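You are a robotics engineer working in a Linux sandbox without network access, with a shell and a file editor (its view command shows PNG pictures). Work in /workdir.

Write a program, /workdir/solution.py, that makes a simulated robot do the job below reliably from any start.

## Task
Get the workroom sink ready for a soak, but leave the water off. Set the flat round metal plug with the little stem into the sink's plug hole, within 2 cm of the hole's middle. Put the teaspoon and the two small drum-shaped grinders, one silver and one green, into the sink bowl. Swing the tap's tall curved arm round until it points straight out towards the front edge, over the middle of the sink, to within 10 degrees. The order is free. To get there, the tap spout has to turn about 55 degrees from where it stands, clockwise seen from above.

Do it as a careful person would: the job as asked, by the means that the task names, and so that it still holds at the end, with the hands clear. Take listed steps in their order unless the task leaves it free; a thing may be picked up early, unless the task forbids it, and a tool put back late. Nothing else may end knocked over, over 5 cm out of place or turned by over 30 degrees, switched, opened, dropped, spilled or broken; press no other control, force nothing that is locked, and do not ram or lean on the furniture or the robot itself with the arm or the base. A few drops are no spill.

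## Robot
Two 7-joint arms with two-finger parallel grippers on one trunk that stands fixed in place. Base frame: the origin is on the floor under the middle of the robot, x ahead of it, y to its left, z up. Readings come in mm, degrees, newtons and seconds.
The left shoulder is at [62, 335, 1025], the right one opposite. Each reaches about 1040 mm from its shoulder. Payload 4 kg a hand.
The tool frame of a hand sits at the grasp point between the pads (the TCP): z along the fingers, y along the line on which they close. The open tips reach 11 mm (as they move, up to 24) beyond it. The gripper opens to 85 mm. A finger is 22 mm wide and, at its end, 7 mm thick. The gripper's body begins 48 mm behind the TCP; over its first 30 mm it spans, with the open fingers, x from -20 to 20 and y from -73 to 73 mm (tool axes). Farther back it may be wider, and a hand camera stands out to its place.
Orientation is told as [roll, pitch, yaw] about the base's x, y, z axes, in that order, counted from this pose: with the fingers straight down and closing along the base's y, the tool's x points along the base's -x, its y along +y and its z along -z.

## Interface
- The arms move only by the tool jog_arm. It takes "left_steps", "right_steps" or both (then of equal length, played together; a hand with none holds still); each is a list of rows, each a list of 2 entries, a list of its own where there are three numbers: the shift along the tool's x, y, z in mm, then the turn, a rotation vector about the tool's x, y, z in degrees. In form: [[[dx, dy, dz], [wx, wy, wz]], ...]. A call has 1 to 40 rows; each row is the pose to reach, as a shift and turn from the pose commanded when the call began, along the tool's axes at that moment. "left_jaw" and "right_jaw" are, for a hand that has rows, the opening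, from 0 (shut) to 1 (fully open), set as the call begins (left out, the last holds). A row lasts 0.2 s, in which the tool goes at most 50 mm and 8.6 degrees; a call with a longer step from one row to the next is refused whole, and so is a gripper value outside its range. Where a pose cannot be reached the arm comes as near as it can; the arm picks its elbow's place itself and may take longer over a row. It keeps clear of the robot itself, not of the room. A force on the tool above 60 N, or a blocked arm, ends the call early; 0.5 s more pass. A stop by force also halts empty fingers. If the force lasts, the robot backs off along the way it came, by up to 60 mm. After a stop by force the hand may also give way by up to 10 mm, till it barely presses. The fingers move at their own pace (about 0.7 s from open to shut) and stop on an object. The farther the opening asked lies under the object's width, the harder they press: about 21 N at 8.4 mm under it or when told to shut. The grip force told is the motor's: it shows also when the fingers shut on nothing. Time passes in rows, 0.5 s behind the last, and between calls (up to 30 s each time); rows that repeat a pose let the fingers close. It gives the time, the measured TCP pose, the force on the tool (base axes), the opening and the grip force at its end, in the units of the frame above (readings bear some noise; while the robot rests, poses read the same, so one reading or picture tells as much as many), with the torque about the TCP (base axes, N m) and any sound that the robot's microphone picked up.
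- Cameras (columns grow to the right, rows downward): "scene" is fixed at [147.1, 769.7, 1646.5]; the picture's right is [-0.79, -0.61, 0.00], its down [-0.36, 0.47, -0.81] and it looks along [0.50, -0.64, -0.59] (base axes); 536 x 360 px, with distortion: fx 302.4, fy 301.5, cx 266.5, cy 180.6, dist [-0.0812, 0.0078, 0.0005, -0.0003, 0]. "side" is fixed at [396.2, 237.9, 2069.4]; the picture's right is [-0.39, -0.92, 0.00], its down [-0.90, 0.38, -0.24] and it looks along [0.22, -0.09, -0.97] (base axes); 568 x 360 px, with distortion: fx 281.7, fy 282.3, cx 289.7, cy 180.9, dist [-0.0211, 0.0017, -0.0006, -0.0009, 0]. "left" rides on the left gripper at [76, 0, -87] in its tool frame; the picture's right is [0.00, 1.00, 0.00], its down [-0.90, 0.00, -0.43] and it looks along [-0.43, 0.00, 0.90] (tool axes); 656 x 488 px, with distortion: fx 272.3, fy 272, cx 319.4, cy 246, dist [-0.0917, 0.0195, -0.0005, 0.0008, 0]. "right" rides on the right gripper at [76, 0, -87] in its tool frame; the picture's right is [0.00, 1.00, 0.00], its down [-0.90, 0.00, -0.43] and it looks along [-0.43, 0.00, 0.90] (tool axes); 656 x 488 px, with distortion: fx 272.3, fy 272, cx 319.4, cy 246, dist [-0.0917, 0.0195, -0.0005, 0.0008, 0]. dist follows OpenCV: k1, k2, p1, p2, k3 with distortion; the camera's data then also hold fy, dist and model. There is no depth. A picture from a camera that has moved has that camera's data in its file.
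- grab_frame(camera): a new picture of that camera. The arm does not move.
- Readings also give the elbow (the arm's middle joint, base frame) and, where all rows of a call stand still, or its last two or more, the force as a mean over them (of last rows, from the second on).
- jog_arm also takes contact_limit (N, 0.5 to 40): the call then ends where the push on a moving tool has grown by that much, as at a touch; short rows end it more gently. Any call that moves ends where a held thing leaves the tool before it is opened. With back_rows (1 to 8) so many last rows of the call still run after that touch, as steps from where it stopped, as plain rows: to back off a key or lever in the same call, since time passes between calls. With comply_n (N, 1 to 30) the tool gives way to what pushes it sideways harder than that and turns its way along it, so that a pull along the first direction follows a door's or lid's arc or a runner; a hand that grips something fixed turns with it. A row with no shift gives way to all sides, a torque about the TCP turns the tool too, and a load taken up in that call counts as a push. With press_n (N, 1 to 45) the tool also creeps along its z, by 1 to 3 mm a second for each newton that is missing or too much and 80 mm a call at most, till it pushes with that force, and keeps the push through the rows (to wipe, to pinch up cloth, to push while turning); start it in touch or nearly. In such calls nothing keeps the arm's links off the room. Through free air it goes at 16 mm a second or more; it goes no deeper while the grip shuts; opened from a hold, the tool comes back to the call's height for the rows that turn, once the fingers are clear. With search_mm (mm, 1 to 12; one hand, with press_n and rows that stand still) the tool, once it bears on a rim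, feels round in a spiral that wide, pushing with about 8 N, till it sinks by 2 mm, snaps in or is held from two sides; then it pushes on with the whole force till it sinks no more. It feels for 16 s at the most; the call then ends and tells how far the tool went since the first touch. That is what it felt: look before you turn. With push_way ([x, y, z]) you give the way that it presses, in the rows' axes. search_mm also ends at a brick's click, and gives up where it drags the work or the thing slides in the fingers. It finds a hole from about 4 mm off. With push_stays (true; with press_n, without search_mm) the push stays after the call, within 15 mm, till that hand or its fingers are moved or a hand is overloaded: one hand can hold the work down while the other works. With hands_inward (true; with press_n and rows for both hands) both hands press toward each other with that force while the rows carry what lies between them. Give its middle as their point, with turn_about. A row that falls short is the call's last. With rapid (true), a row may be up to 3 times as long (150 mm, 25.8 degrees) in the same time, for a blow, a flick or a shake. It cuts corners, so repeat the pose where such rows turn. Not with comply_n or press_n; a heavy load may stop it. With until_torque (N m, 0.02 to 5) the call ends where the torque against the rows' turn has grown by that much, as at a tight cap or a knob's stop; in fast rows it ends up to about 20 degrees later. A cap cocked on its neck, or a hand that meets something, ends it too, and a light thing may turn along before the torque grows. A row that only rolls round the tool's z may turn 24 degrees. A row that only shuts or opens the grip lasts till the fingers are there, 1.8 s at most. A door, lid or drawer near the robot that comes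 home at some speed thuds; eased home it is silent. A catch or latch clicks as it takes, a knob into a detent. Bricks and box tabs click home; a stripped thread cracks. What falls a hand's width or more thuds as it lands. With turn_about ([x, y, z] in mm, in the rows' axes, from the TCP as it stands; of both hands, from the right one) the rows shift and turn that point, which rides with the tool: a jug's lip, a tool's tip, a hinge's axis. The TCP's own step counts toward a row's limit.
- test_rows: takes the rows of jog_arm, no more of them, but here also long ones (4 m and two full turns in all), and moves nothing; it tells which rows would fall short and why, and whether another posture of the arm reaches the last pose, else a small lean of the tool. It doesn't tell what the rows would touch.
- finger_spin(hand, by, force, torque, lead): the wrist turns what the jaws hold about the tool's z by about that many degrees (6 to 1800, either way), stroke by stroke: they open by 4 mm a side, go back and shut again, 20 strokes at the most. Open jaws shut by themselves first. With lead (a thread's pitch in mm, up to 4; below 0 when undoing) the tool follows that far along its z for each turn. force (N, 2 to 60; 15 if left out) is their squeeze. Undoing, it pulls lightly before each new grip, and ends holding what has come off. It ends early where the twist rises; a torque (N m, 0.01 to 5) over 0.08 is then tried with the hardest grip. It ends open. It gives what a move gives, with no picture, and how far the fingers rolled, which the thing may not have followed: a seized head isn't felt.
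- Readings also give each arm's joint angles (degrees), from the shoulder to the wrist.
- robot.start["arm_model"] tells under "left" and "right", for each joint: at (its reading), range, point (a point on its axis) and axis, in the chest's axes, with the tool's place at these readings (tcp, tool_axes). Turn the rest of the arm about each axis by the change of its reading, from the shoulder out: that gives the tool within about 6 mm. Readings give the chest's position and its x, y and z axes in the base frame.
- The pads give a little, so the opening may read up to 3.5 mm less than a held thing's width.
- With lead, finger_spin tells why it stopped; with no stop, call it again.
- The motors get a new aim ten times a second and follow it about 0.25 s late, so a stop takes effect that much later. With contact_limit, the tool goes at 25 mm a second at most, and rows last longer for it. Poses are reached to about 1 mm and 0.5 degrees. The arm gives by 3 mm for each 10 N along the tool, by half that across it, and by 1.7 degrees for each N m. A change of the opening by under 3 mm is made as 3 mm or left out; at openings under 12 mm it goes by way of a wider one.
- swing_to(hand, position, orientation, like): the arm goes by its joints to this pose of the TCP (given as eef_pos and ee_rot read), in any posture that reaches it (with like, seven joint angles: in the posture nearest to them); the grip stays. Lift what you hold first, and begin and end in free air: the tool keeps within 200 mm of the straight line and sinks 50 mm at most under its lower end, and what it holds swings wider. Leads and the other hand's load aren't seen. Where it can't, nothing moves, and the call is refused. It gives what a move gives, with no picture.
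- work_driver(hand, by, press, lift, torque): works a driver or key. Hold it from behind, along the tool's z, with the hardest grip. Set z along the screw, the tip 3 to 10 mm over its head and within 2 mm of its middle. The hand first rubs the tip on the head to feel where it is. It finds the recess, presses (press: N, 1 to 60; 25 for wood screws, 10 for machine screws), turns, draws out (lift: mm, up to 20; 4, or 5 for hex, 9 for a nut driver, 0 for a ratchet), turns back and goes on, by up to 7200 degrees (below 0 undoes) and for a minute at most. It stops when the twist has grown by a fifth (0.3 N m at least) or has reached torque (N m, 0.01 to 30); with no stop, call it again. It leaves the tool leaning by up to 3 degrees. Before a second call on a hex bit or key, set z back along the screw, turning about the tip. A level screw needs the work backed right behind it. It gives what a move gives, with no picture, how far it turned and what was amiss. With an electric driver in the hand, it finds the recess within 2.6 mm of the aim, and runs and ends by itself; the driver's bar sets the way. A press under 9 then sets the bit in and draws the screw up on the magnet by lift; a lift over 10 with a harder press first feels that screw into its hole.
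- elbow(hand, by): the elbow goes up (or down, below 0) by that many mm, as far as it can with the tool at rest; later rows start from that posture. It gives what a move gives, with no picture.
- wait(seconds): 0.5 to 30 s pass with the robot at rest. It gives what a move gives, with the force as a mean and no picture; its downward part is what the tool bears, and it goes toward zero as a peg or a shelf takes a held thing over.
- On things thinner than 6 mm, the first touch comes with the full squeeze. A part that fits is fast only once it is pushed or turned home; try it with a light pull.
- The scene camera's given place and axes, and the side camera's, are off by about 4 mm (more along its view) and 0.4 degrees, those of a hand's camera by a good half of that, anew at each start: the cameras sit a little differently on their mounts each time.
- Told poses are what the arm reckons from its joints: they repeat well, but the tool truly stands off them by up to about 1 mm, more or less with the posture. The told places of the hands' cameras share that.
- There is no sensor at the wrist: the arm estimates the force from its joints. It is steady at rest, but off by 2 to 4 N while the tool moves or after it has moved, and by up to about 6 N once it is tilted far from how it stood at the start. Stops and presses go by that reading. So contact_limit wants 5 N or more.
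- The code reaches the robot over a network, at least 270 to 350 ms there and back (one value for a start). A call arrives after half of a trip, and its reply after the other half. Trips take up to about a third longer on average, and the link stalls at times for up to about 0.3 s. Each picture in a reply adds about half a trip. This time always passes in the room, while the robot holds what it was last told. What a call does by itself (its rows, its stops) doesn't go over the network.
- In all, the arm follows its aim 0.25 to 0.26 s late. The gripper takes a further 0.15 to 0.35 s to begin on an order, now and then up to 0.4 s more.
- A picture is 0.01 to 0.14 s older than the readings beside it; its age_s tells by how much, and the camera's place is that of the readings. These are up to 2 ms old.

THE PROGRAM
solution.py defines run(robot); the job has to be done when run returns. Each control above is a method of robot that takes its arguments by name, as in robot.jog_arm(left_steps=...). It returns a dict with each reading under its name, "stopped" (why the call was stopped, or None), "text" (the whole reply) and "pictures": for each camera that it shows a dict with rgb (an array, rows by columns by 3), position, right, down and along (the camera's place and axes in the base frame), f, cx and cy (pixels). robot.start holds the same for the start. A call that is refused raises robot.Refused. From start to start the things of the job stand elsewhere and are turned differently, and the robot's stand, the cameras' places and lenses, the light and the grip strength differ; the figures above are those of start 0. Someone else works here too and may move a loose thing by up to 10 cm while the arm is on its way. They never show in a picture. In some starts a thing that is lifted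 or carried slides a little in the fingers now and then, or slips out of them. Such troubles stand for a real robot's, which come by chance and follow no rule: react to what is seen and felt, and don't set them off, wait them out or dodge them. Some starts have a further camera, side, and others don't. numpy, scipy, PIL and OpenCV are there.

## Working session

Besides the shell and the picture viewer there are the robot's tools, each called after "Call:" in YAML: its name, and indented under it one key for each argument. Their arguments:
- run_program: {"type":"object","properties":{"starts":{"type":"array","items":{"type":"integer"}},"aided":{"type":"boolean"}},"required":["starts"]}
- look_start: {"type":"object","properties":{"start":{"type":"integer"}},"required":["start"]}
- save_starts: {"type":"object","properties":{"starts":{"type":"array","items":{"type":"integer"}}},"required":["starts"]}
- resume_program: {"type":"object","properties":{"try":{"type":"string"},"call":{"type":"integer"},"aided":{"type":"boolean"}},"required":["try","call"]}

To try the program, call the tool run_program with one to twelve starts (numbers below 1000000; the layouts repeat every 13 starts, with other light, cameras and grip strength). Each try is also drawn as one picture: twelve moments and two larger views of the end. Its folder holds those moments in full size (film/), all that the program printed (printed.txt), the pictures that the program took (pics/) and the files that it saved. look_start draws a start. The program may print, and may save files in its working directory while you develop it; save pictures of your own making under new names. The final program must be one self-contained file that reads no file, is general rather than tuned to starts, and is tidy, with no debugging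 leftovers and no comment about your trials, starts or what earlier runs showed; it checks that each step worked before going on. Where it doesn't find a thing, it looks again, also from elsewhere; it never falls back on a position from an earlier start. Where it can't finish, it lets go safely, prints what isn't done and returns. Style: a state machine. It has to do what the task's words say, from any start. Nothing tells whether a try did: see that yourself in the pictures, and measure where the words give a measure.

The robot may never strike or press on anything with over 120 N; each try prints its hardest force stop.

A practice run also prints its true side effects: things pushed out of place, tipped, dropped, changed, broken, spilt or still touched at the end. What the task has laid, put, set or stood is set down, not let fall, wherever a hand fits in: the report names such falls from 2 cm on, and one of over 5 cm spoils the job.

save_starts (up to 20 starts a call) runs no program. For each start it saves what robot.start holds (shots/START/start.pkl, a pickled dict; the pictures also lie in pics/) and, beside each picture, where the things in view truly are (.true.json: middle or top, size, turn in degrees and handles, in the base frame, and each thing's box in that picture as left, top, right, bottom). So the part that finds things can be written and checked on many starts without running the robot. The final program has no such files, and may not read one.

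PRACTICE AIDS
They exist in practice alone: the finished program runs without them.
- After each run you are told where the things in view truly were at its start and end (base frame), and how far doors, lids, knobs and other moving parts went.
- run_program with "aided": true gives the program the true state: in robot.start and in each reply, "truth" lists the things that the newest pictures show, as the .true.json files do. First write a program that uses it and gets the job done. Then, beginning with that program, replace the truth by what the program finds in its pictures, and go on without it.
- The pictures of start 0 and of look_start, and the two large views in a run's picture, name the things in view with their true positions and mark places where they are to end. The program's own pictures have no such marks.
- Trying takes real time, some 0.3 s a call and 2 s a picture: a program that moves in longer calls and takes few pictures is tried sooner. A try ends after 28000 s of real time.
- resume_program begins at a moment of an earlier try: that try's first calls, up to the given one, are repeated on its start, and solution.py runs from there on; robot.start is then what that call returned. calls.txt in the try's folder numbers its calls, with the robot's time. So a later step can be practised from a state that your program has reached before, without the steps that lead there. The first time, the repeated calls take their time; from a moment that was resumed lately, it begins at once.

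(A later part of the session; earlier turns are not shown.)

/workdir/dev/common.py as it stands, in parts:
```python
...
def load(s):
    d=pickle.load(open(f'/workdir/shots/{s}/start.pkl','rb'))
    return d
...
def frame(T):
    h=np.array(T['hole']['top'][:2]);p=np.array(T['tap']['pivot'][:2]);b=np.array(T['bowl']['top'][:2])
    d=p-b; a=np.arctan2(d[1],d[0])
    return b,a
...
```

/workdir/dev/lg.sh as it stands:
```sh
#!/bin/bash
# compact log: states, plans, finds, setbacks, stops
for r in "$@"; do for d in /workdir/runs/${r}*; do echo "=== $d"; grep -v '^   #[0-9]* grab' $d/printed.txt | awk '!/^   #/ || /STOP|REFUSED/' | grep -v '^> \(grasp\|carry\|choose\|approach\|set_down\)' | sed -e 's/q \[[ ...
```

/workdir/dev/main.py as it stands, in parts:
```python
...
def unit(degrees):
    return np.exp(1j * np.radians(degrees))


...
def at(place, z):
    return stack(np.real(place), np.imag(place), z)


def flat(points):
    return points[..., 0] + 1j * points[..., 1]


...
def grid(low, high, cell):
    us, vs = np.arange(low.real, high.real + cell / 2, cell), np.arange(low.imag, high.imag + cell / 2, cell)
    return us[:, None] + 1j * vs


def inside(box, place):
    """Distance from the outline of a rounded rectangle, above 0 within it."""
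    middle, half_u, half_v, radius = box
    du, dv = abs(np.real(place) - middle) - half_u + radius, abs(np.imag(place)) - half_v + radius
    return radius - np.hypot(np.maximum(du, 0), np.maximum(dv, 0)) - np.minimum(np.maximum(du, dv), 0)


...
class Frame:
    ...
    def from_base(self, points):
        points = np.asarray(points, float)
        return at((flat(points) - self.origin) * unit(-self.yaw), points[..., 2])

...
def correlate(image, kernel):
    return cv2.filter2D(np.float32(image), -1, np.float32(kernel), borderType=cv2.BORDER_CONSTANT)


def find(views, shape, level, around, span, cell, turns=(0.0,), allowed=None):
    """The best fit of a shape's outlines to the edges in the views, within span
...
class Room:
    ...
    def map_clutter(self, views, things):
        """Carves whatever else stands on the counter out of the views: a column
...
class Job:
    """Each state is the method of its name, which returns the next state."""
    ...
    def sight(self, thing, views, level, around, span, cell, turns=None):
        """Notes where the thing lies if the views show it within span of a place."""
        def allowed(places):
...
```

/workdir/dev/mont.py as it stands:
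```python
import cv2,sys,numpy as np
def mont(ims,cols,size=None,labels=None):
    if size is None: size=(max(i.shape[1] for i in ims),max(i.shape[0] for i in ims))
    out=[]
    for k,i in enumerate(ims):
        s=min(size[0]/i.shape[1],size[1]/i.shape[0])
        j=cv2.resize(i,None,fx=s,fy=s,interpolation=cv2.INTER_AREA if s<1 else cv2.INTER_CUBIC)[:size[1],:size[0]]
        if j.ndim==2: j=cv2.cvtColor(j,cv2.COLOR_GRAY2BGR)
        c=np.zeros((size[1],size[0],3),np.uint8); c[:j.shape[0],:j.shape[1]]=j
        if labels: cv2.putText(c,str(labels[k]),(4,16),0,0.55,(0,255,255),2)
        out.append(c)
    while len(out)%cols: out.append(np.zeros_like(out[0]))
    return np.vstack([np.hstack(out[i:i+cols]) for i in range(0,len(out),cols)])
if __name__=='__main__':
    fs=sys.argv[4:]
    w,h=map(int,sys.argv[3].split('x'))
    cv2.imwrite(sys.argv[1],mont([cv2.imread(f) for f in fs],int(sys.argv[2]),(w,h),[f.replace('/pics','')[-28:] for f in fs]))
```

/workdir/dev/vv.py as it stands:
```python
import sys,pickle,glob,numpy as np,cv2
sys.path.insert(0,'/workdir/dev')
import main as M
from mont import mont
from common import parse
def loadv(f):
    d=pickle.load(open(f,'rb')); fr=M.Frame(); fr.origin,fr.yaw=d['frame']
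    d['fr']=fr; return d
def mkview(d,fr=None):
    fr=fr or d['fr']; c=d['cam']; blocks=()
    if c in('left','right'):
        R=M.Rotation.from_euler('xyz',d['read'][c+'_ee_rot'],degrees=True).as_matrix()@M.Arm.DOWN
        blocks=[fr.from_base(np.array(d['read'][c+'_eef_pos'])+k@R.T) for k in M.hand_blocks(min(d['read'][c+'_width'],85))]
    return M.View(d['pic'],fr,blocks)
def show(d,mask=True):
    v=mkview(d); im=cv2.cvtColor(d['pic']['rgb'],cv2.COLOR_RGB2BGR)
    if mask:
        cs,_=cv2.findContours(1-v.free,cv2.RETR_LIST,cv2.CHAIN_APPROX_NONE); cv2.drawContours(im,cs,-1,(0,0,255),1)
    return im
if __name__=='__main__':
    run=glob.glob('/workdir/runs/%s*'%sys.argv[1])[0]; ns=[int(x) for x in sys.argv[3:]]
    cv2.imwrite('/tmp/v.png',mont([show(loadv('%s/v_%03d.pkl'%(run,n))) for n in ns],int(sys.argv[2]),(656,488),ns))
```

```bash
cd /workdir; dev/lg.sh 007_start5 007_start6; head -40 runs/007_start2/printed.txt | cut -c1-200
```

```text
=== /workdir/runs/007_start5
> find_sink 
      find ['SINK_SHAPE'] n 1 z 910.0 score 0.82 at (806+107.2j) off (106+107.2j) turn 0.7
      find ['SINK_SHAPE'] n 1 z 910.0 score 0.85 at (810.8+116.7j) off (110.8+116.7j) turn 0.1
      find ['SINK_SHAPE'] n 1 z 910.0 score 0.35 at (812.9+124.7j) off (112.9+124.7j) turn 0.2
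      find ['SINK_SHAPE'] n 1 z 910.0 score 0.33 at (670.8-416.8j) off (-29.2-416.8j) turn -0.2
      find ['SINK_SHAPE'] n 1 z 910.0 score 0.89 at (4.4+2.7j) off (4.4+2.7j) turn -0.1
      find ['DRAIN_SHAPE'] n 1 z 740.0 score 0.80 at (31.3-0.2j) off (1.3-0.2j) turn 0.0
   frame (816.5+119.2j) -0.01
> survey 
      find ['PLUG'] n 8 z 910.0 score 0.59 at (218.9+375.7j) off (218.9+375.7j) turn 0.0
      find ['GRINDER'] n 8 z 910.0 score 0.75 at (-239.3+317.1j) off (-239.3+317.1j) turn 0.0
      find ['GRINDER'] n 8 z 910.0 score 0.74 at (89.6-327.7j) off (89.6-327.7j) turn 0.0
      find ['SPOON'] n 8 z 910.0 score 0.69 at (115.9-453j) off (115.9-453j) turn 68.0
    plug (218.86528550758726+375.7135444457969j) 0.0
    silver grinder (-239.30860121463672+317.0804717005051j) 0.0
    green grinder (89.55158712809767-327.70085533980244j) 0.0
    teaspoon (115.94413389890224-452.9668011275702j) 67.97865138469547
   plan plug cost 38.3 left [211.0, 374.0, 941.0, 9.0, 60.0] [52.0, 359.0, 941.0, 10.0, 60.0] 910.0 cpu 0.4
      find ['PLUG'] n 1 z 910.0 score 0.63 at (220.9+374.9j) off (2-0.8j) turn 0.0
   #35 t90 jog_arm l n=7 mit=7.00 pose [52.0, 358.0, 941.6, 9.9, 60.4] F [1.2, 0.1, 1.1] w 20.8 g 43 STOP  7 (left hand): the force on the tool changed by as much as was asked; the commanded
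      find ['PLUG'] n 1 z 910.0 score 0.69 at (60.3+361j) off (0.3+1j) turn 0.0
   plan plug cost 9.2 left [52.0, 359.0, 945.0, 10.0, 32.0] [22.0, 2.0, 775.0, -15.0, 32.0] 740.0 cpu 0.0
      find ['PLUG'] n 1 z 910.0 score 0.83 at (59+361j) off (-1.3+0.1j) turn 0.0
   #48 t122 jog_arm l n=6 mit=7.00 pose [23.0, 2.2, 773.6, -15.5, 32.1] F [3.5, -2.4, 1.1] w 20.8 g 43 STOP  6 (left hand): the force on the tool changed by as much as was asked; the command
      find ['PLUG'] n 1 z 740.0 score 0.64 at (31.8+1.1j) off (1.8+1.1j) turn 0.0
   plan silver grinder cost 4.1 left [-240.0, 317.0, 939.0, 11.0, 16.0] [-56.0, -100.0, 769.0, -24.0, 16.0] 740.0 cpu 0.6
      find ['GRINDER'] n 1 z 910.0 score 0.68 at (-238.9+315.2j) off (0.4-1.9j) turn 0.0
   #60 t153 jog_arm l n=7 mit=7.00 pose [-55.4, -99.9, 768.7, -24.2, 15.9] F [0.4, 1.1, 0.3] w 53.1 g 42 STOP  7 (left hand): the force on the tool changed by as much as was asked; the comma
      find ['GRINDER'] n 1 z 740.0 score 0.81 at (-52.4-100.3j) off (2.6-0.3j) turn 0.0
   plan green grinder cost 15.3 right [87.0, -328.0, 939.0, 9.0, 36.0] [-63.0, -360.0, 939.0, 8.0, 36.0] 910.0 cpu 1.0
      find ['GRINDER'] n 1 z 910.0 score 0.80 at (89.5-326.2j) off (-0+1.5j) turn 0.0
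      find ['GRINDER'] n 1 z 910.0 score 0.81 at (-58.1-359.4j) off (1.9+0.6j) turn 0.0
   plan green grinder cost 6.5 right [-61.0, -360.0, 939.0, 8.0, 36.0] [-57.0, 72.0, 769.0, 57.0, 36.0] 740.0 cpu 0.6
      find ['GRINDER'] n 1 z 910.0 score 0.82 at (-58.2-359j) off (-0.1+0.4j) turn 0.0
      find ['GRINDER'] n 1 z 740.0 score 0.86 at (-52+76.4j) off (3+1.4j) turn 0.0
   plan teaspoon cost 69.1 right [109.0, -456.0, 937.0, 25.0, 36.0] [63.0, -103.0, 767.0, 23.0, 36.0] 740.0 cpu 1.0
      find ['SPOON'] n 1 z 910.0 score 0.75 at (118.6-454j) off (2.6-1j) turn 71.1
      find ['SPOON'] n 1 z 740.0 score 0.67 at (67.1-97.3j) off (-2.9+2.7j) turn 43.4
> inspect_bowl teaspoon
      find ['PLUG'] n 1 z 740.0 score 0.56 at (32.5-0.7j) off (0.7-1.8j) turn 0.0
      find ['GRINDER'] n 1 z 740.0 score 0.75 at (-53-99.1j) off (-0.6+1.2j) turn 0.0
      find ['GRINDER'] n 1 z 740.0 score 0.78 at (-46.5+80.8j) off (5.5+4.5j) turn 0.0
      find ['SPOON'] n 1 z 740.0 score 0.80 at (71.1-93.4j) off (4+4j) turn 40.8
> check_spout teaspoon
      spout (0.6030645926405287, 55.5)
> turn_spout teaspoon
> check_spout teaspoon
      spout (0.46208497020214734, 0.0)
> finish teaspoon
The sink is ready for a soak.
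=== /workdir/runs/007_start6
> find_sink 
      find ['SINK_SHAPE'] n 1 z 910.0 score 0.84 at (820.4+61.2j) off (120.4+61.2j) turn 2.1
      find ['SINK_SHAPE'] n 1 z 910.0 score 0.85 at (820.7+62.3j) off (120.7+62.3j) turn 2.2
      find ['SINK_SHAPE'] n 1 z 910.0 score 0.35 at (672.3+550.9j) off (-27.7+550.9j) turn 1.4
      find ['SINK_SHAPE'] n 1 z 910.0 score 0.34 at (687.9-477.4j) off (-12.1-477.4j) turn 2.4
      find ['SINK_SHAPE'] n 1 z 910.0 score 0.89 at (-3.5-7.3j) off (-3.5-7.3j) turn -0.7
      find ['DRAIN_SHAPE'] n 1 z 740.0 score 0.85 at (30.8+0.5j) off (0.8+0.5j) turn 0.0
   frame (818.2+55.4j) 1.4
> survey 
      find ['PLUG'] n 8 z 910.0 score 0.65 at (-270.1+292.7j) off (-270.1+292.7j) turn 0.0
      find ['GRINDER'] n 8 z 910.0 score 0.67 at (-133.6+478.1j) off (-133.6+478.1j) turn 0.0
      find ['GRINDER'] n 8 z 910.0 score 0.88 at (-94.8-459.3j) off (-94.8-459.3j) turn 0.0
      find ['SPOON'] n 8 z 910.0 score 0.74 at (-280.5-494.6j) off (-280.5-494.6j) turn 69.7
    plug (-270.12670683254163+292.73852060392113j) 0.0
    silver grinder (-133.589593085177+478.0764516815831j) 0.0
    green grinder (-94.78427137319076-459.2909080077134j) 0.0
    teaspoon (-280.4742551502769-494.6207913618879j) 69.71658633432088
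   plan plug cost 8.7 left [-276.0, 293.0, 946.0, -1.0, 24.0] [24.0, 2.0, 776.0, -21.0, 24.0] 740.0 cpu 0.0
      find ['PLUG'] n 1 z 910.0 score 0.73 at (-269.6+292j) off (0.6-0.8j) turn 0.0
   #35 t88 jog_arm l n=7 mit=7.00 pose [24.7, 2.1, 775.2, -20.9, 23.8] F [-0.5, -0.1, 3.4] w 20.8 g 22 STOP  7 (left hand): the force on the tool changed by as much as was asked; the command
      find ['PLUG'] n 1 z 740.0 score 0.70 at (29.8-0.2j) off (-0.2-0.2j) turn 0.0
   plan silver grinder cost 6.1 left [-135.0, 476.0, 939.0, 51.0, 32.0] [-7.0, -124.0, 769.0, -30.0, 32.0] 740.0 cpu 0.6
      find ['GRINDER'] n 1 z 910.0 score 0.75 at (-132.9+478.7j) off (0.7+0.6j) turn 0.0
   #48 t122 jog_arm l n=7 mit=7.00 pose [-7.0, -124.1, 771.3, -29.6, 32.1] F [0.5, 0.8, 2.0] w 53.2 g 20 STOP  7 (left hand): the force on the tool changed by as much as was asked; the comma
      find ['GRINDER'] n 1 z 740.0 score 0.82 at (-6.1-125.7j) off (-1.1-0.7j) turn 0.0
   plan green grinder cost 11.3 right [-96.0, -459.0, 939.0, -7.0, 16.0] [-181.0, -360.0, 939.0, 1.0, 16.0] 910.0 cpu 0.9
      find ['GRINDER'] n 1 z 910.0 score 0.00 at (-135.4-499.9j) off (-40.6-40.6j) turn 0.0
approach: the green grinder is no longer where it was
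> recover green grinder
> search green grinder
      find ['GRINDER'] n 2 z 910.0 score 0.91 at (-172.6-412.5j) off (-77.8+46.8j) turn 0.0
   plan green grinder cost 5.0 right [-175.0, -412.0, 939.0, -4.0, 32.0] [-57.0, 98.0, 769.0, 54.0, 32.0] 740.0 cpu 0.6
      find ['GRINDER'] n 1 z 910.0 score 0.84 at (-173.4-412.4j) off (-0.8+0.2j) turn 0.0
   #69 t170 jog_arm r n=6 mit=7.00 pose [-57.1, 97.6, 780.4, 53.8, 32.1] F [0.7, -1.2, 0.2] w 52.8 g 20 STOP  6 (right hand): the force on the tool changed by as much as was asked; the comma
   #70 t171 jog_arm r n=4 mit=7.00 pose [-56.7, 97.4, 780.4, 53.8, 31.8] F [1.1, -0.6, 0.0] w 52.8 g 20 STOP  4 (right hand): the force on the tool changed by as much as was asked; the comma
   #71 t173 jog_arm r n=4 mit=7.00 pose [-56.4, 98.2, 780.1, 53.2, 32.4] F [1.6, -0.2, -0.3] w 52.8 g 20 STOP  4 (right hand): the force on the tool changed by as much as was asked; the comm
      find ['GRINDER'] n 1 z 740.0 score 0.85 at (-51.8+98.7j) off (3.2-1.3j) turn 0.0
   plan teaspoon cost 19.5 right [-283.0, -501.0, 938.0, 66.0, 24.0] [-81.0, -57.0, 768.0, 85.0, 24.0] 740.0 cpu 0.6
      find ['SPOON'] n 1 z 910.0 score 0.73 at (-276.7-495j) off (3.8-0.4j) turn 70.9
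      find ['SPOON'] n 1 z 740.0 score 0.72 at (-79.3-48.7j) off (0.7+1.3j) turn 106.5
> inspect_bowl teaspoon
      find ['PLUG'] n 1 z 740.0 score 0.48 at (33.2-1.1j) off (3.4-0.9j) turn 0.0
      find ['GRINDER'] n 1 z 740.0 score 0.63 at (-4.2-128.5j) off (1.9-2.7j) turn 0.0
      find ['GRINDER'] n 1 z 740.0 score 0.66 at (-52.8+99.5j) off (-0.9+0.8j) turn 0.0
      find ['SPOON'] n 1 z 740.0 score 0.67 at (-85.9-53.5j) off (-6.6-4.8j) turn 102.5
> check_spout teaspoon
      spout (0.5149047198153092, 56.0)
> turn_spout teaspoon
      TEXT ['right hand out of reach, approached as far as the arm can: row 1 (row 1: joint 7 at its end (1 is at the shoulder); short by 12.0 mm and 1.0 degrees)']
turn spout: the right arm fell short of its pose
> recover teaspoon
> check_spout teaspoon
      spout (0.5060121612694657, 1.5)
> finish teaspoon
The sink is ready for a soak.
> find_sink 
   #1 t8 swing_to l n=0 pose [373.2, 475.9, 1199.7, 25.0, 19.9] q [-24, -10, 1, 90, 0, 80, 0] F [-0.3, -1.6, 0.8] w 85.2 g 0 
   #2 t16 swing_to r n=0 pose [372.7, -471.7, 1199.7, -24.8, 19.9] q [-22, -10, 2, 90, 1, 80, -1] F [-0.9, 0.5, 1.4] w 85.2 g 0 
   #3 grab scene
   #4 grab side
   #5 grab left
   #6 grab right
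      find ['SINK_SHAPE'] n 1 z 910.0 score 0.72 at (511.3+654.4j) off (-188.7+654.4j) turn 44.8
      find ['SINK_SHAPE'] n 1 z 910.0 score 0.75 at (505.8+648.9j) off (-194.2+648.9j) turn 45.2
      find ['SINK_SHAPE'] n 1 z 910.0 score 0.74 at (510+646j) off (-190+646j) turn 45.4
      find ['SINK_SHAPE'] n 1 z 910.0 score 0.31 at (290-593.7j) off (-410-593.7j) turn 44.3
   #7 t22 jog_arm l n=2 pose [-194.3, 28.3, 1205.7, -10.0, 24.9] q [-28, -12, 5, 93, 2, 74, -2] F [-1.4, -2.4, 0.2] w 85.2 g 0 
   #8 grab left
      find ['SINK_SHAPE'] n 1 z 910.0 score 0.91 at (2.3-4.3j) off (2.3-4.3j) turn -0.4
      find ['DRAIN_SHAPE'] n 1 z 740.0 score 0.82 at (32.2+0.1j) off (2.2+0.1j) turn 0.0
   frame (511.9+649.2j) 44.82
> survey 
   #9 t26 jog_arm l n=9 pose [-310.7, 273.7, 1200.8, 38.6, 28.1] q [-48, -24, 16, 102, 16, 75, -20] F [-0.3, -1.1, 0.1] w 85.2 g 0 
   #10 grab left
   #11 t28 jog_arm l n=7 pose [-88.9, 303.4, 1200.8, 25.3, 27.9] q [-44, 6, 29, 79, -4, 68, 3] F [0.3, -1.7, 0.0] w 85.2 g 0 
   #12 grab left
   #13 t31 jog_arm l n=4 pose [-74.6, 437.2, 1201.4, 36.5, 28.1] q [-59, 19, 35, 64, -16, 72, 10] F [0.7, -1.1, 0.7] w 85.2 g 0 
   #14 grab left
   #15 t33 jog_arm l n=7 pose [-287.1, 408.3, 1201.5, 51.4, 28.4] q [-52, -10, 35, 92, 11, 68, -10] F [0.0, -1.6, 0.1] w 85.2 g 0 
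   #16 grab left
survey: the left arm finds no clear way
> recover 
   #17 t36 jog_arm l n=5 jaw=1.00 pose [-287.1, 408.3, 1201.6, 51.4, 28.0] q [-52, -10, 35, 92, 11, 69, -10] F [0.1, -1.3, 0.5] w 85.2 g 0 
   #18 t37 jog_arm l n=4 pose [-301.1, 390.1, 1247.0, 51.4, 28.1] q [-51, -12, 32, 85, 12, 78, -12] F [-0.6, -1.3, -0.2] w 85.2 g 0 
> survey 
   #19 t39 jog_arm l n=4 pose [-311.2, 273.3, 1200.4, 38.9, 28.1] q [-50, -24, 15, 102, 15, 75, -19] F [-0.3, -0.8, -0.5] w 85.2 g 0 
   #20 grab left
   #21 t42 jog_arm l n=7 pose [-89.6, 303.5, 1201.2, 25.3, 27.9] q [-46, 6, 27, 79, -4, 68, 3] F [-0.4, -1.9, -0.4] w 85.2 g 0 
   #22 grab left
   #23 t44 jog_arm l n=4 pose [-73.7, 436.0, 1202.5, 36.3, 27.9] q [-60, 19, 33, 64, -15, 73, 9] F [-1.4, -1.8, -0.1] w 85.2 g 0 
   #24 grab left
   #25 t48 jog_arm l n=7 pose [-286.4, 408.8, 1199.9, 51.5, 27.8] q [-54, -9, 33, 92, 9, 68, -9] F [-0.3, -1.4, -0.7] w 85.2 g 0 
   #26 grab left
survey: the left arm finds no clear way
> recover 
```

```bash
cd /workdir; grep -E '#(5[2-9]|6[0-6]) ' runs/007_start4/printed.txt | cut -c1-200; echo; grep -E '#(6[0-9]|7[0-6]) ' runs/007_start6/printed.txt | cut -c1-200; python3 - <<'E'
import pickle,glob
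for r,n in (('007_start4',66),('007_start6',75)):
    for f in sorted(glob.glob('/workdir/runs/%s/v_*.pkl'%r)):
        d=pickle.load(open(f,'rb'))
        if abs(d['call']-n)<15: print(r,d['call'],d['state'],[ (t['centre'],t['tilt']) for t in d['truth'] if 'grinder' in t['name']])
E
```

```text
   #52 t136 jog_arm l n=24 pose [-476.6, 492.5, 1200.7, 29.8, 20.2] q [-11, -10, 11, 91, 3, 79, -3] F [1.2, -1.1, -0.4] w 85.1 g 0 
   #53 t140 jog_arm r n=12 pose [-47.4, -481.8, 1002.6, -21.8, 16.0] q [-17, 43, -3, 52, 6, 69, -13] F [-0.3, -0.3, 0.2] w 85.1 g 0 
   #54 grab right
   #55 t142 jog_arm r n=1 pose [-39.5, -483.9, 977.1, -21.9, 16.0] q [-17, 45, -3, 53, 6, 66, -13] F [-0.3, -0.3, 0.7] w 85.1 g 0 
   #56 t145 jog_arm r n=8 mit=7.00 pose [-30.1, -488.6, 938.9, -21.8, 16.0] q [-17, 48, -3, 55, 6, 62, -13] F [-0.2, -2.1, 1.0] w 85.1 g 0 
   #57 t147 jog_arm r n=5 jaw=0.00 pose [-30.3, -488.8, 938.7, -21.8, 16.0] q [-17, 48, -3, 55, 6, 62, -13] F [-0.5, -2.1, 1.1] w 53.5 g 22 
   #58 t149 jog_arm r n=3 pose [-30.2, -488.5, 964.9, -21.8, 16.0] q [-17, 47, -3, 52, 5, 66, -13] F [-0.6, -0.6, 1.0] w 53.2 g 22 
   #59 t156 jog_arm r n=31 pose [-55.4, -100.4, 794.4, 20.4, 15.9] q [9, 58, -12, 65, 15, 43, -9] F [-1.5, -1.8, 4.0] w 53.2 g 21 
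   #60 t157 jog_arm r n=7 mit=7.00 pose [-54.8, -100.5, 794.3, 20.4, 16.3] q [9, 57, -12, 65, 15, 43, -9] F [-0.2, 0.1, 1.0] w 53.2 g 20 STOP stopped in row 3 (right hand): the force on the tool chang
   #61 t159 jog_arm r n=7 mit=7.00 pose [-54.9, -101.2, 794.0, 20.4, 16.2] q [9, 57, -13, 65, 15, 43, -8] F [-0.1, -0.3, 1.3] w 53.2 g 21 STOP stopped in row 3 (right hand): the force on the tool chan
   #62 t160 jog_arm r n=7 mit=7.00 pose [-55.3, -101.2, 793.9, 20.4, 16.1] q [9, 57, -12, 65, 15, 43, -8] F [-0.1, -0.3, 0.8] w 53.2 g 20 STOP stopped in row 3 (right hand): the force on the tool chan
   #63 t162 jog_arm r n=5 jaw=0.91 pose [-55.7, -101.3, 793.6, 20.4, 15.7] q [9, 58, -12, 64, 15, 44, -8] F [0.2, 0.2, -0.4] w 77.6 g 0 
   #64 t164 jog_arm r n=5 pose [-72.7, -107.5, 856.5, 20.4, 15.7] q [8, 51, -13, 67, 14, 48, -8] F [0.0, -0.6, 0.0] w 77.6 g 0 
   #65 t166 jog_arm r n=5 jaw=1.00 pose [-72.4, -107.3, 856.9, 20.4, 15.7] q [8, 51, -13, 67, 14, 48, -8] F [0.2, -0.7, 0.3] w 85.1 g 0 
   #66 grab right

   #60 t149 jog_arm r n=6 pose [-190.8, -514.0, 1151.5, 9.3, 22.0] q [-25, 26, -12, 59, -5, 76, 26] F [0.4, 0.6, -2.1] w 85.2 g 0 
   #61 grab right
   #62 t152 jog_arm r n=6 pose [-209.3, -409.5, 994.3, -3.6, 32.0] q [-9, 18, -7, 104, 5, 26, -3] F [-0.2, -1.9, -0.8] w 85.2 g 0 
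   #63 grab right
   #64 t153 jog_arm r n=1 pose [-197.1, -410.3, 972.8, -4.2, 31.9] q [-8, 21, -6, 104, 5, 23, -4] F [0.1, -1.5, 0.7] w 85.2 g 0 
   #65 t156 jog_arm r n=8 mit=7.00 pose [-176.2, -412.8, 939.6, -4.1, 31.9] q [-7, 26, -5, 103, 6, 19, -5] F [-0.9, -0.8, -0.5] w 85.2 g 0 
   #66 t158 jog_arm r n=5 jaw=0.00 pose [-176.3, -412.9, 940.0, -4.1, 32.2] q [-7, 26, -5, 103, 6, 18, -5] F [-1.0, -1.6, -0.5] w 53.5 g 22 
   #67 t160 jog_arm r n=3 pose [-176.1, -412.9, 964.9, -4.1, 32.0] q [-8, 24, -6, 101, 5, 23, -4] F [0.2, -1.4, -2.7] w 53.5 g 22 
   #68 t168 jog_arm r n=36 pose [-56.2, 97.6, 792.8, 53.4, 32.0] q [24, 74, -23, 36, 10, 43, 24] F [0.1, -2.2, -2.0] w 52.8 g 21 
   #69 t170 jog_arm r n=6 mit=7.00 pose [-57.1, 97.6, 780.4, 53.8, 32.1] q [24, 75, -23, 37, 10, 42, 25] F [0.7, -1.2, 0.2] w 52.8 g 20 STOP stopped in row 6 (right hand): the force on the tool change
   #70 t171 jog_arm r n=4 mit=7.00 pose [-56.7, 97.4, 780.4, 53.8, 31.8] q [24, 75, -23, 36, 10, 42, 25] F [1.1, -0.6, 0.0] w 52.8 g 20 STOP stopped in row 4 (right hand): the force on the tool change
   #71 t173 jog_arm r n=4 mit=7.00 pose [-56.4, 98.2, 780.1, 53.2, 32.4] q [24, 74, -23, 37, 10, 41, 24] F [1.6, -0.2, -0.3] w 52.8 g 20 STOP stopped in row 4 (right hand): the force on the tool chang
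   #72 t175 jog_arm r n=5 jaw=0.90 pose [-57.1, 97.6, 780.2, 53.3, 31.9] q [24, 74, -23, 37, 10, 42, 24] F [1.0, 0.1, -1.4] w 77.5 g 0 
   #73 t177 jog_arm r n=5 pose [-77.6, 69.9, 834.7, 53.3, 31.9] q [21, 65, -23, 48, 9, 40, 24] F [0.4, -1.8, -0.7] w 77.2 g 0 
   #74 t179 jog_arm r n=5 jaw=1.00 pose [-77.6, 70.1, 834.8, 53.3, 31.9] q [21, 65, -23, 48, 9, 40, 24] F [0.5, -1.5, -0.6] w 85.2 g 0 
   #75 grab right
   #76 t186 jog_arm r n=26 pose [-293.8, -525.3, 997.9, 65.8, 24.0] q [-57, 37, -45, 80, 1, 70, 86] F [-0.3, -1.2, 1.2] w 85.2 g 0 
007_start4 54 approach [([753.0, 52.0, 761.0], 0), ([735.0, -540.0, 931.0], 0)]
007_start4 66 set_down [([753.0, 52.0, 761.0], 0), ([743.0, -150.0, 761.0], 0)]
007_start4 68 approach [([753.0, 52.0, 761.0], 0), ([743.0, -150.0, 761.0], 0)]
007_start6 61 search [([815.0, -69.0, 761.0], 0), ([657.0, -360.0, 931.0], 0)]
007_start6 63 approach [([815.0, -69.0, 761.0], 0), ([657.0, -360.0, 931.0], 0)]
007_start6 75 set_down [([815.0, -69.0, 761.0], 0), ([763.0, 156.0, 761.0], 0)]
007_start6 77 approach [([815.0, -69.0, 761.0], 0), ([763.0, 156.0, 761.0], 0)]
```

View /workdir/runs/007_start4/film.png

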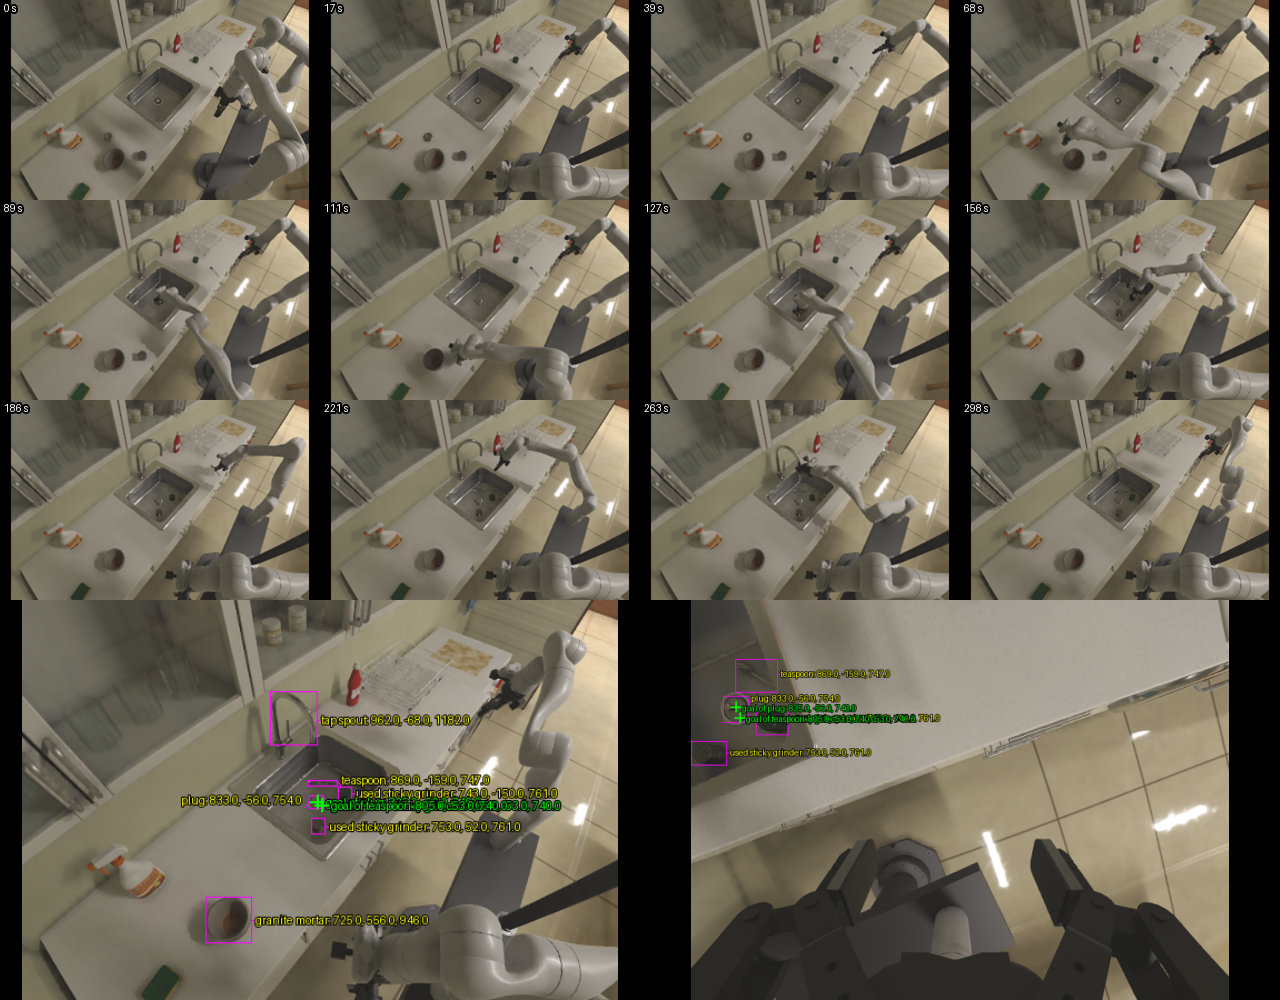

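```bash
cd /workdir/dev; cat > ds.py <<'E'
from vv import *
import re,os
def runviews(run):
    L=[loadv(f) for f in sorted(glob.glob(run+'/v_*.pkl'))]
    return L
def truths(d):
    """things in view -> dict name -> (place, level, turn, tilt) in this picture's sink frame"""
    fr=d['fr'];o={}
    for t in d['truth'] or []:
        n=t['name']
        if n in('plug','teaspoon') or 'grinder' in n:
            p=complex(M.flat(fr.from_base(t['centre']))); turn=t['yaw']-fr.yaw
            if n=='teaspoon': p-=5*M.unit(turn)
            o.setdefault(n if 'grinder' not in n else 'grinder',[]).append((p,t['foot_top_z'][0],turn,t['tilt']))
    return o
def survey(run):
    L=[d for d in runviews(run) if d['state']=='survey'][:8]
    return L
E
cat > t_cl.py <<'E'
from ds import *
import time
from common import load
class Rb: Refused=RuntimeError
ims=[]
for run in sys.argv[1:]:
    run=glob.glob('/workdir/runs/%s*'%run)[0]
    L=survey(run); r=Rb(); r.start=load(0); j=M.Job(r); j.frame.origin,j.frame.yaw=L[0]['frame']
    views=[mkview(d) for d in L]
    t=time.time()
    for th in j.things: j.sight(th,views,910,0j,320+740j,2.0)
    t1=time.time(); j.room.map_clutter(views,[t for t in j.things if t.place is not None]); print(run,t1-t,time.time()-t1)
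    T=j.room.tops; im=cv2.applyColorMap(np.uint8(np.clip(T,0,255)),cv2.COLORMAP_JET); im[T<0]=255
    im=cv2.resize(im,None,fx=4,fy=4,interpolation=cv2.INTER_NEAREST)
    for th in j.things:
        if th.place is not None:
            c=(th.place-j.room.LOW)/2.5; cv2.circle(im,(int(c.imag),int(c.real)),10,(0,0,0),1)
    ims.append(im[::-1,::-1].copy())
cv2.imwrite('/tmp/v.png',mont(ims,2,None,sys.argv[1:]))
E
python3 t_cl.py 006 007_start1 007_start3 007_start4 007_start5 007_start6
```

```text
/workdir/runs/006_start0 9.804940938949585 0.5984399318695068
/workdir/runs/007_start1 9.697806596755981 0.5862898826599121
/workdir/runs/007_start3 9.583626747131348 0.5867433547973633
/workdir/runs/007_start4 9.819535493850708 0.5656352043151855
/workdir/runs/007_start5 9.861390590667725 0.6226537227630615
/workdir/runs/007_start6 9.803730726242065 0.5842828750610352
```

View /tmp/v.png

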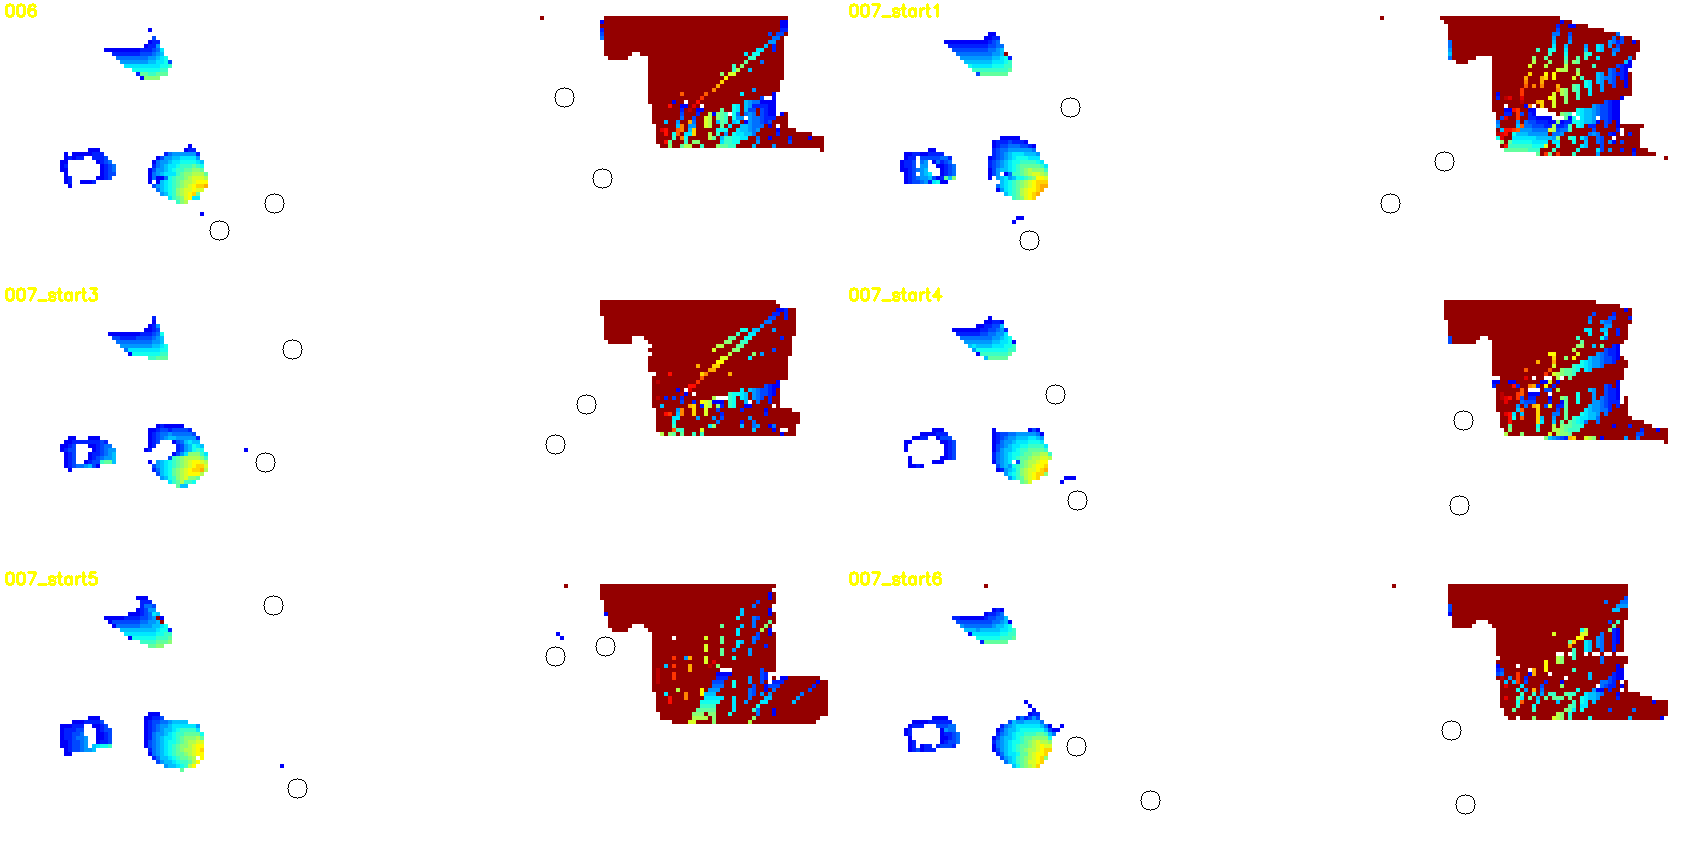

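```bash
cd /workdir/dev; cat > t_sep.py <<'E'
from ds import *
K={'plug':M.PLUG,'grinder':M.GRINDER,'teaspoon':M.SPOON}
def okc(p): return (M.inside(M.BOWL_MOUTH,p)<10)&(p.real>M.FRONT_U)&(p.real<M.WALL_U)
for run in sys.argv[1:]:
  for run in sorted(glob.glob('/workdir/runs/%s*'%run)):
    L=survey(run); views=[mkview(d) for d in L]; T={}
    for d in L:
        for k,v in truths(d).items():
            for x in v:
                if not any(abs(x[0]-y[0])<5 for y in T.get(k,[])): T.setdefault(k,[]).append(x)
    out=run[-12:]
    for k,kind in K.items():
        turns=np.arange(-12,372,4.0) if kind.max_skew else [0.0]
        for x in T.get(k,[]):
            m=M.find(views,kind.shape,910,x[0],14+14j,2.0,turns); out+=' %s %.2f(%.0f)'%(k[:2],m.score,abs(m.place-x[0]))
        m=M.find(views,kind.shape,910,0j,320+740j,2.0,turns,lambda p:okc(p)&np.all([abs(p-x[0])>30 for x in T.get(k,[])],0))
        out+=' [F %.2f %s]'%(m.score,np.round(m.place))
    print(out,flush=True)
E
python3 t_sep.py 006 007
```

```text
s/006_start0 pl 0.54(1) [F 0.27 (224-515j)] gr 0.78(1) gr 0.76(2) [F 0.50 (175-499j)] te 0.75(2) [F 0.56 (157+729j)]
s/007_start1 pl 0.77(2) [F 0.31 (-270+616j)] gr 0.62(3) gr 0.89(5) [F 0.43 (166-498j)] te 0.81(4) [F 0.51 (163+737j)]
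s/007_start2 pl 0.64(2) [F 0.28 (243+1j)] gr 0.68(3) gr 0.00(58) [F 0.37 (288-2j)] te 0.00(11) [F 0.55 (298+77j)]
s/007_start3 pl 0.56(2) [F 0.29 (202-508j)] gr 0.69(2) gr 0.86(3) [F 0.54 (128+339j)] te 0.67(4) [F 0.56 (155+727j)]
s/007_start4 pl 0.62(3) [F 0.31 (213-486j)] gr 0.73(5) gr 0.84(3) [F 0.47 (237-593j)] te 0.75(2) [F 0.53 (166+729j)]
s/007_start5 pl 0.59(3) [F 0.31 (209-488j)] gr 0.76(4) gr 0.74(5) [F 0.48 (191+380j)] te 0.67(4) [F 0.53 (157+733j)]
s/007_start6 pl 0.66(1) [F 0.31 (218-490j)] gr 0.66(1) gr 0.88(2) [F 0.48 (-271+299j)] te 0.74(3) [F 0.55 (158+728j)]
```

```bash
cd /workdir/dev; cat > f2.py <<'E'
from main import *
def find2(views, shape, level, around, span, cell, turns=(0.0,), allowed=None, lam=0.0, gap=(8,20), mode='abs'):
    size = max(abs(outline.points).max() for outline in shape) + gap[1] + 2 * cell
    places = grid(around - span - size * (1 + 1j), around + span + size * (1 + 1j), cell)
    reach = int(size / cell)
    scores = np.ones((len(turns),) + places.shape, np.float32)
    for outline in shape:
        edges, seen = map(sum, zip(*(view.edges(places, level + outline.height) for view in views)))
        edges = edges/np.maximum(seen, min(len(views),2))
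        for score, turn in zip(scores, turns):
            def ker(pts,nrm):
                points = pts * unit(turn) / cell
                cells = (np.rint(points.real).astype(int) + reach, np.rint(points.imag).astype(int) + reach)
                kernel = np.zeros((2 * reach + 1, 2 * reach + 1), complex)
                np.add.at(kernel, cells, (nrm * unit(turn)) ** 2 / len(points)); return kernel
            kernel=ker(outline.points,outline.normals)
            if lam and getattr(outline,'height')<20 or (lam and len(shape)==1):
                nr=outline.normals*np.where((outline.points.imag<0)&(outline.normals==1j),-1,1)
                ds=np.linspace(gap[0],gap[1],7)
                pts=(outline.points+nr*ds[:,None]).ravel(); nn=np.tile(nr,7)
                if mode=='dir': kernel=kernel-lam*ker(pts,nn)
            fit = correlate(edges.real, kernel.real) + correlate(edges.imag, kernel.imag)
            if mode=='abs' and (lam and outline.height<20 or (lam and len(shape)==1)): fit-=lam*correlate(abs(edges),abs(ker(pts,np.full(len(pts),1))))
            np.minimum(score, fit, out=score)
    offset = places - around
    scores *= (abs(offset.real) <= span.real) & (abs(offset.imag) <= span.imag)
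    if allowed:
        scores *= allowed(places)
    return scores.max(0),places
E
cat > t_sep2.py <<'E'
from ds import *
from f2 import find2
K={'plug':M.PLUG,'grinder':M.GRINDER,'teaspoon':M.SPOON}
def okc(p): return (M.inside(M.BOWL_MOUTH,p)<10)&(p.real>M.FRONT_U)&(p.real<M.WALL_U)
def okb(p): return M.inside(M.BOWL_FLOOR,p)>0
cases=[]
for run in sys.argv[1:]:
  for run in sorted(glob.glob('/workdir/runs/%s*'%run)):
    if 'start2' in run: continue
    A=runviews(run); L=[d for d in A if d['state']=='survey'][:8]
    cases.append(('survey',L,910,0j,320+740j,2.0))
    for d in A:
        if d['state']=='approach':
            c=complex(M.flat(d['fr'].from_base(d['read'][d['cam']+'_eef_pos']))); cases.append(('appr',[d],910,c,140+140j,1.5))
        if d['state']=='set_down' and d['read'][d['cam']+'_eef_pos'][2]<900:
            c=complex(M.flat(d['fr'].from_base(d['read'][d['cam']+'_eef_pos']))); cases.append(('set',[d],740,c,140+140j,1.5))
        if d['state']=='inspect_bowl': cases.append(('insp',[d],740,0j,170+215j,1.5))
for opt in [dict(),dict(lam=1,mode='abs'),dict(lam=1,mode='dir'),dict(lam=0.6,mode='abs'),dict(lam=1,mode='abs',gap=(6,12))]:
    R={}
    for name,L,lev,c,span,cell in cases:
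        views=[mkview(d) for d in L]; T={}
        for d in L:
            for k,v in truths(d).items():
                for x in v:
                    if abs(x[1]-lev)<20 and not any(abs(x[0]-y[0])<5 for y in T.get(k,[])): T.setdefault(k,[]).append(x)
        for k,kind in K.items():
            if name in('appr','set') and k not in L[0]['thing']: continue
            turns=np.arange(0,360,4.0) if kind.max_skew else [0.0]
            S,P=find2(views,kind.shape,lev,c,span,cell,turns,okc if lev==910 else okb,**opt)
            for x in T.get(k,[]):
                if name in('appr','set') and abs(x[0]-c)>70: continue
                R.setdefault((name,k),([],[]))[0].append(S[abs(P-x[0])<10].max())
            far=np.all([abs(P-x[0])>30 for x in T.get(k,[])+T.get('plug',[])]+[P==P],0)
            R.setdefault((name,k),([],[]))[1].append(S[far].max())
    print(opt)
    for k,(t,f) in sorted(R.items()): print('  %-22s true min %.2f med %.2f | false max %.2f med %.2f'%(k,min(t),np.median(t),max(f),np.median(f)),flush=True)
E
python3 t_sep2.py 006 007
```

```text
{}
  ('appr', 'grinder')    true min 0.58 med 0.81 | false max 0.47 med 0.36
  ('appr', 'plug')       true min 0.65 med 0.76 | false max 0.21 med 0.17
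  ('appr', 'teaspoon')   true min 0.65 med 0.72 | false max 0.50 med 0.37
  ('insp', 'grinder')    true min 0.48 med 0.70 | false max 0.47 med 0.42
  ('insp', 'plug')       true min 0.41 med 0.46 | false max 0.33 med 0.24
  ('insp', 'teaspoon')   true min 0.45 med 0.65 | false max 0.56 med 0.44
  ('set', 'grinder')     true min 0.73 med 0.78 | false max 0.81 med 0.54
  ('set', 'plug')        true min 0.64 med 0.65 | false max 0.24 med 0.21
  ('set', 'teaspoon')    true min 0.62 med 0.69 | false max 0.45 med 0.41
  ('survey', 'grinder')  true min 0.63 med 0.77 | false max 0.50 med 0.47
  ('survey', 'plug')     true min 0.46 med 0.60 | false max 0.31 med 0.31
  ('survey', 'teaspoon') true min 0.66 med 0.73 | false max 0.56 med 0.54
{'lam': 1, 'mode': 'abs'}
  ('appr', 'grinder')    true min 0.25 med 0.53 | false max 0.22 med 0.09
  ('appr', 'plug')       true min 0.39 med 0.62 | false max 0.06 med 0.01
  ('appr', 'teaspoon')   true min 0.20 med 0.35 | false max 0.15 med 0.10
  ('insp', 'grinder')    true min 0.13 med 0.33 | false max 0.15 med 0.09
  ('insp', 'plug')       true min 0.13 med 0.24 | false max 0.17 med 0.14
  ('insp', 'teaspoon')   true min 0.24 med 0.43 | false max 0.04 med 0.02
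  ('set', 'grinder')     true min 0.36 med 0.48 | false max 0.45 med 0.18
  ('set', 'plug')        true min 0.21 med 0.26 | false max 0.01 med 0.00
  ('set', 'teaspoon')    true min 0.18 med 0.37 | false max 0.16 med 0.10
  ('survey', 'grinder')  true min 0.22 med 0.44 | false max 0.14 med 0.08
  ('survey', 'plug')     true min 0.41 med 0.60 | false max 0.15 med 0.12
  ('survey', 'teaspoon') true min 0.37 med 0.48 | false max 0.18 med 0.14
{'lam': 1, 'mode': 'dir'}
  ('appr', 'grinder')    true min 0.61 med 0.81 | false max 0.49 med 0.39
  ('appr', 'plug')       true min 0.54 med 0.74 | false max 0.22 med 0.18
  ('appr', 'teaspoon')   true min 0.58 med 0.69 | false max 0.41 med 0.39
  ('insp', 'grinder')    true min 0.33 med 0.55 | false max 0.46 med 0.42
  ('insp', 'plug')       true min 0.29 med 0.37 | false max 0.27 med 0.25
  ('insp', 'teaspoon')   true min 0.39 med 0.61 | false max 0.49 med 0.45
  ('set', 'grinder')     true min 0.68 med 0.80 | false max 0.54 med 0.47
  ('set', 'plug')        true min 0.42 med 0.49 | false max 0.19 med 0.17
  ('set', 'teaspoon')    true min 0.59 med 0.63 | false max 0.47 med 0.44
  ('survey', 'grinder')  true min 0.44 med 0.58 | false max 0.57 med 0.49
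  ('survey', 'plug')     true min 0.46 med 0.60 | false max 0.32 med 0.28
  ('survey', 'teaspoon') true min 0.55 med 0.65 | false max 0.47 med 0.45
{'lam': 0.6, 'mode': 'abs'}
  ('appr', 'grinder')    true min 0.38 med 0.64 | false max 0.24 med 0.19
  ('appr', 'plug')       true min 0.52 med 0.71 | false max 0.13 med 0.05
  ('appr', 'teaspoon')   true min 0.38 med 0.50 | false max 0.24 med 0.15
  ('insp', 'grinder')    true min 0.28 med 0.50 | false max 0.27 med 0.20
  ('insp', 'plug')       true min 0.29 med 0.38 | false max 0.26 med 0.20
  ('insp', 'teaspoon')   true min 0.32 med 0.52 | false max 0.20 med 0.15
  ('set', 'grinder')     true min 0.54 med 0.60 | false max 0.60 med 0.34
  ('set', 'plug')        true min 0.42 med 0.48 | false max 0.14 med 0.10
  ('set', 'teaspoon')    true min 0.36 med 0.50 | false max 0.28 med 0.19
  ('survey', 'grinder')  true min 0.38 med 0.57 | false max 0.25 med 0.22
  ('survey', 'plug')     true min 0.46 med 0.60 | false max 0.24 med 0.17
  ('survey', 'teaspoon') true min 0.51 med 0.58 | false max 0.25 med 0.24
{'lam': 1, 'mode': 'abs', 'gap': (6, 12)}
  ('appr', 'grinder')    true min 0.21 med 0.48 | false max 0.22 med 0.08
  ('appr', 'plug')       true min 0.21 med 0.48 | false max 0.07 med 0.01
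  ('appr', 'teaspoon')   true min 0.06 med 0.25 | false max 0.13 med 0.07
  ('insp', 'grinder')    true min 0.04 med 0.23 | false max 0.15 med 0.05
  ('insp', 'plug')       true min -0.02 med 0.10 | false max 0.15 med 0.12
  ('insp', 'teaspoon')   true min 0.14 med 0.32 | false max 0.02 med 0.00
  ('set', 'grinder')     true min 0.30 med 0.41 | false max 0.21 med 0.08
  ('set', 'plug')        true min -0.05 med 0.07 | false max 0.01 med 0.00
  ('set', 'teaspoon')    true min 0.09 med 0.23 | false max 0.13 med 0.06
  ('survey', 'grinder')  true min 0.21 med 0.39 | false max 0.07 med 0.04
  ('survey', 'plug')     true min 0.30 med 0.47 | false max 0.14 med 0.11
  ('survey', 'teaspoon') true min 0.25 med 0.30 | false max 0.16 med 0.12
```

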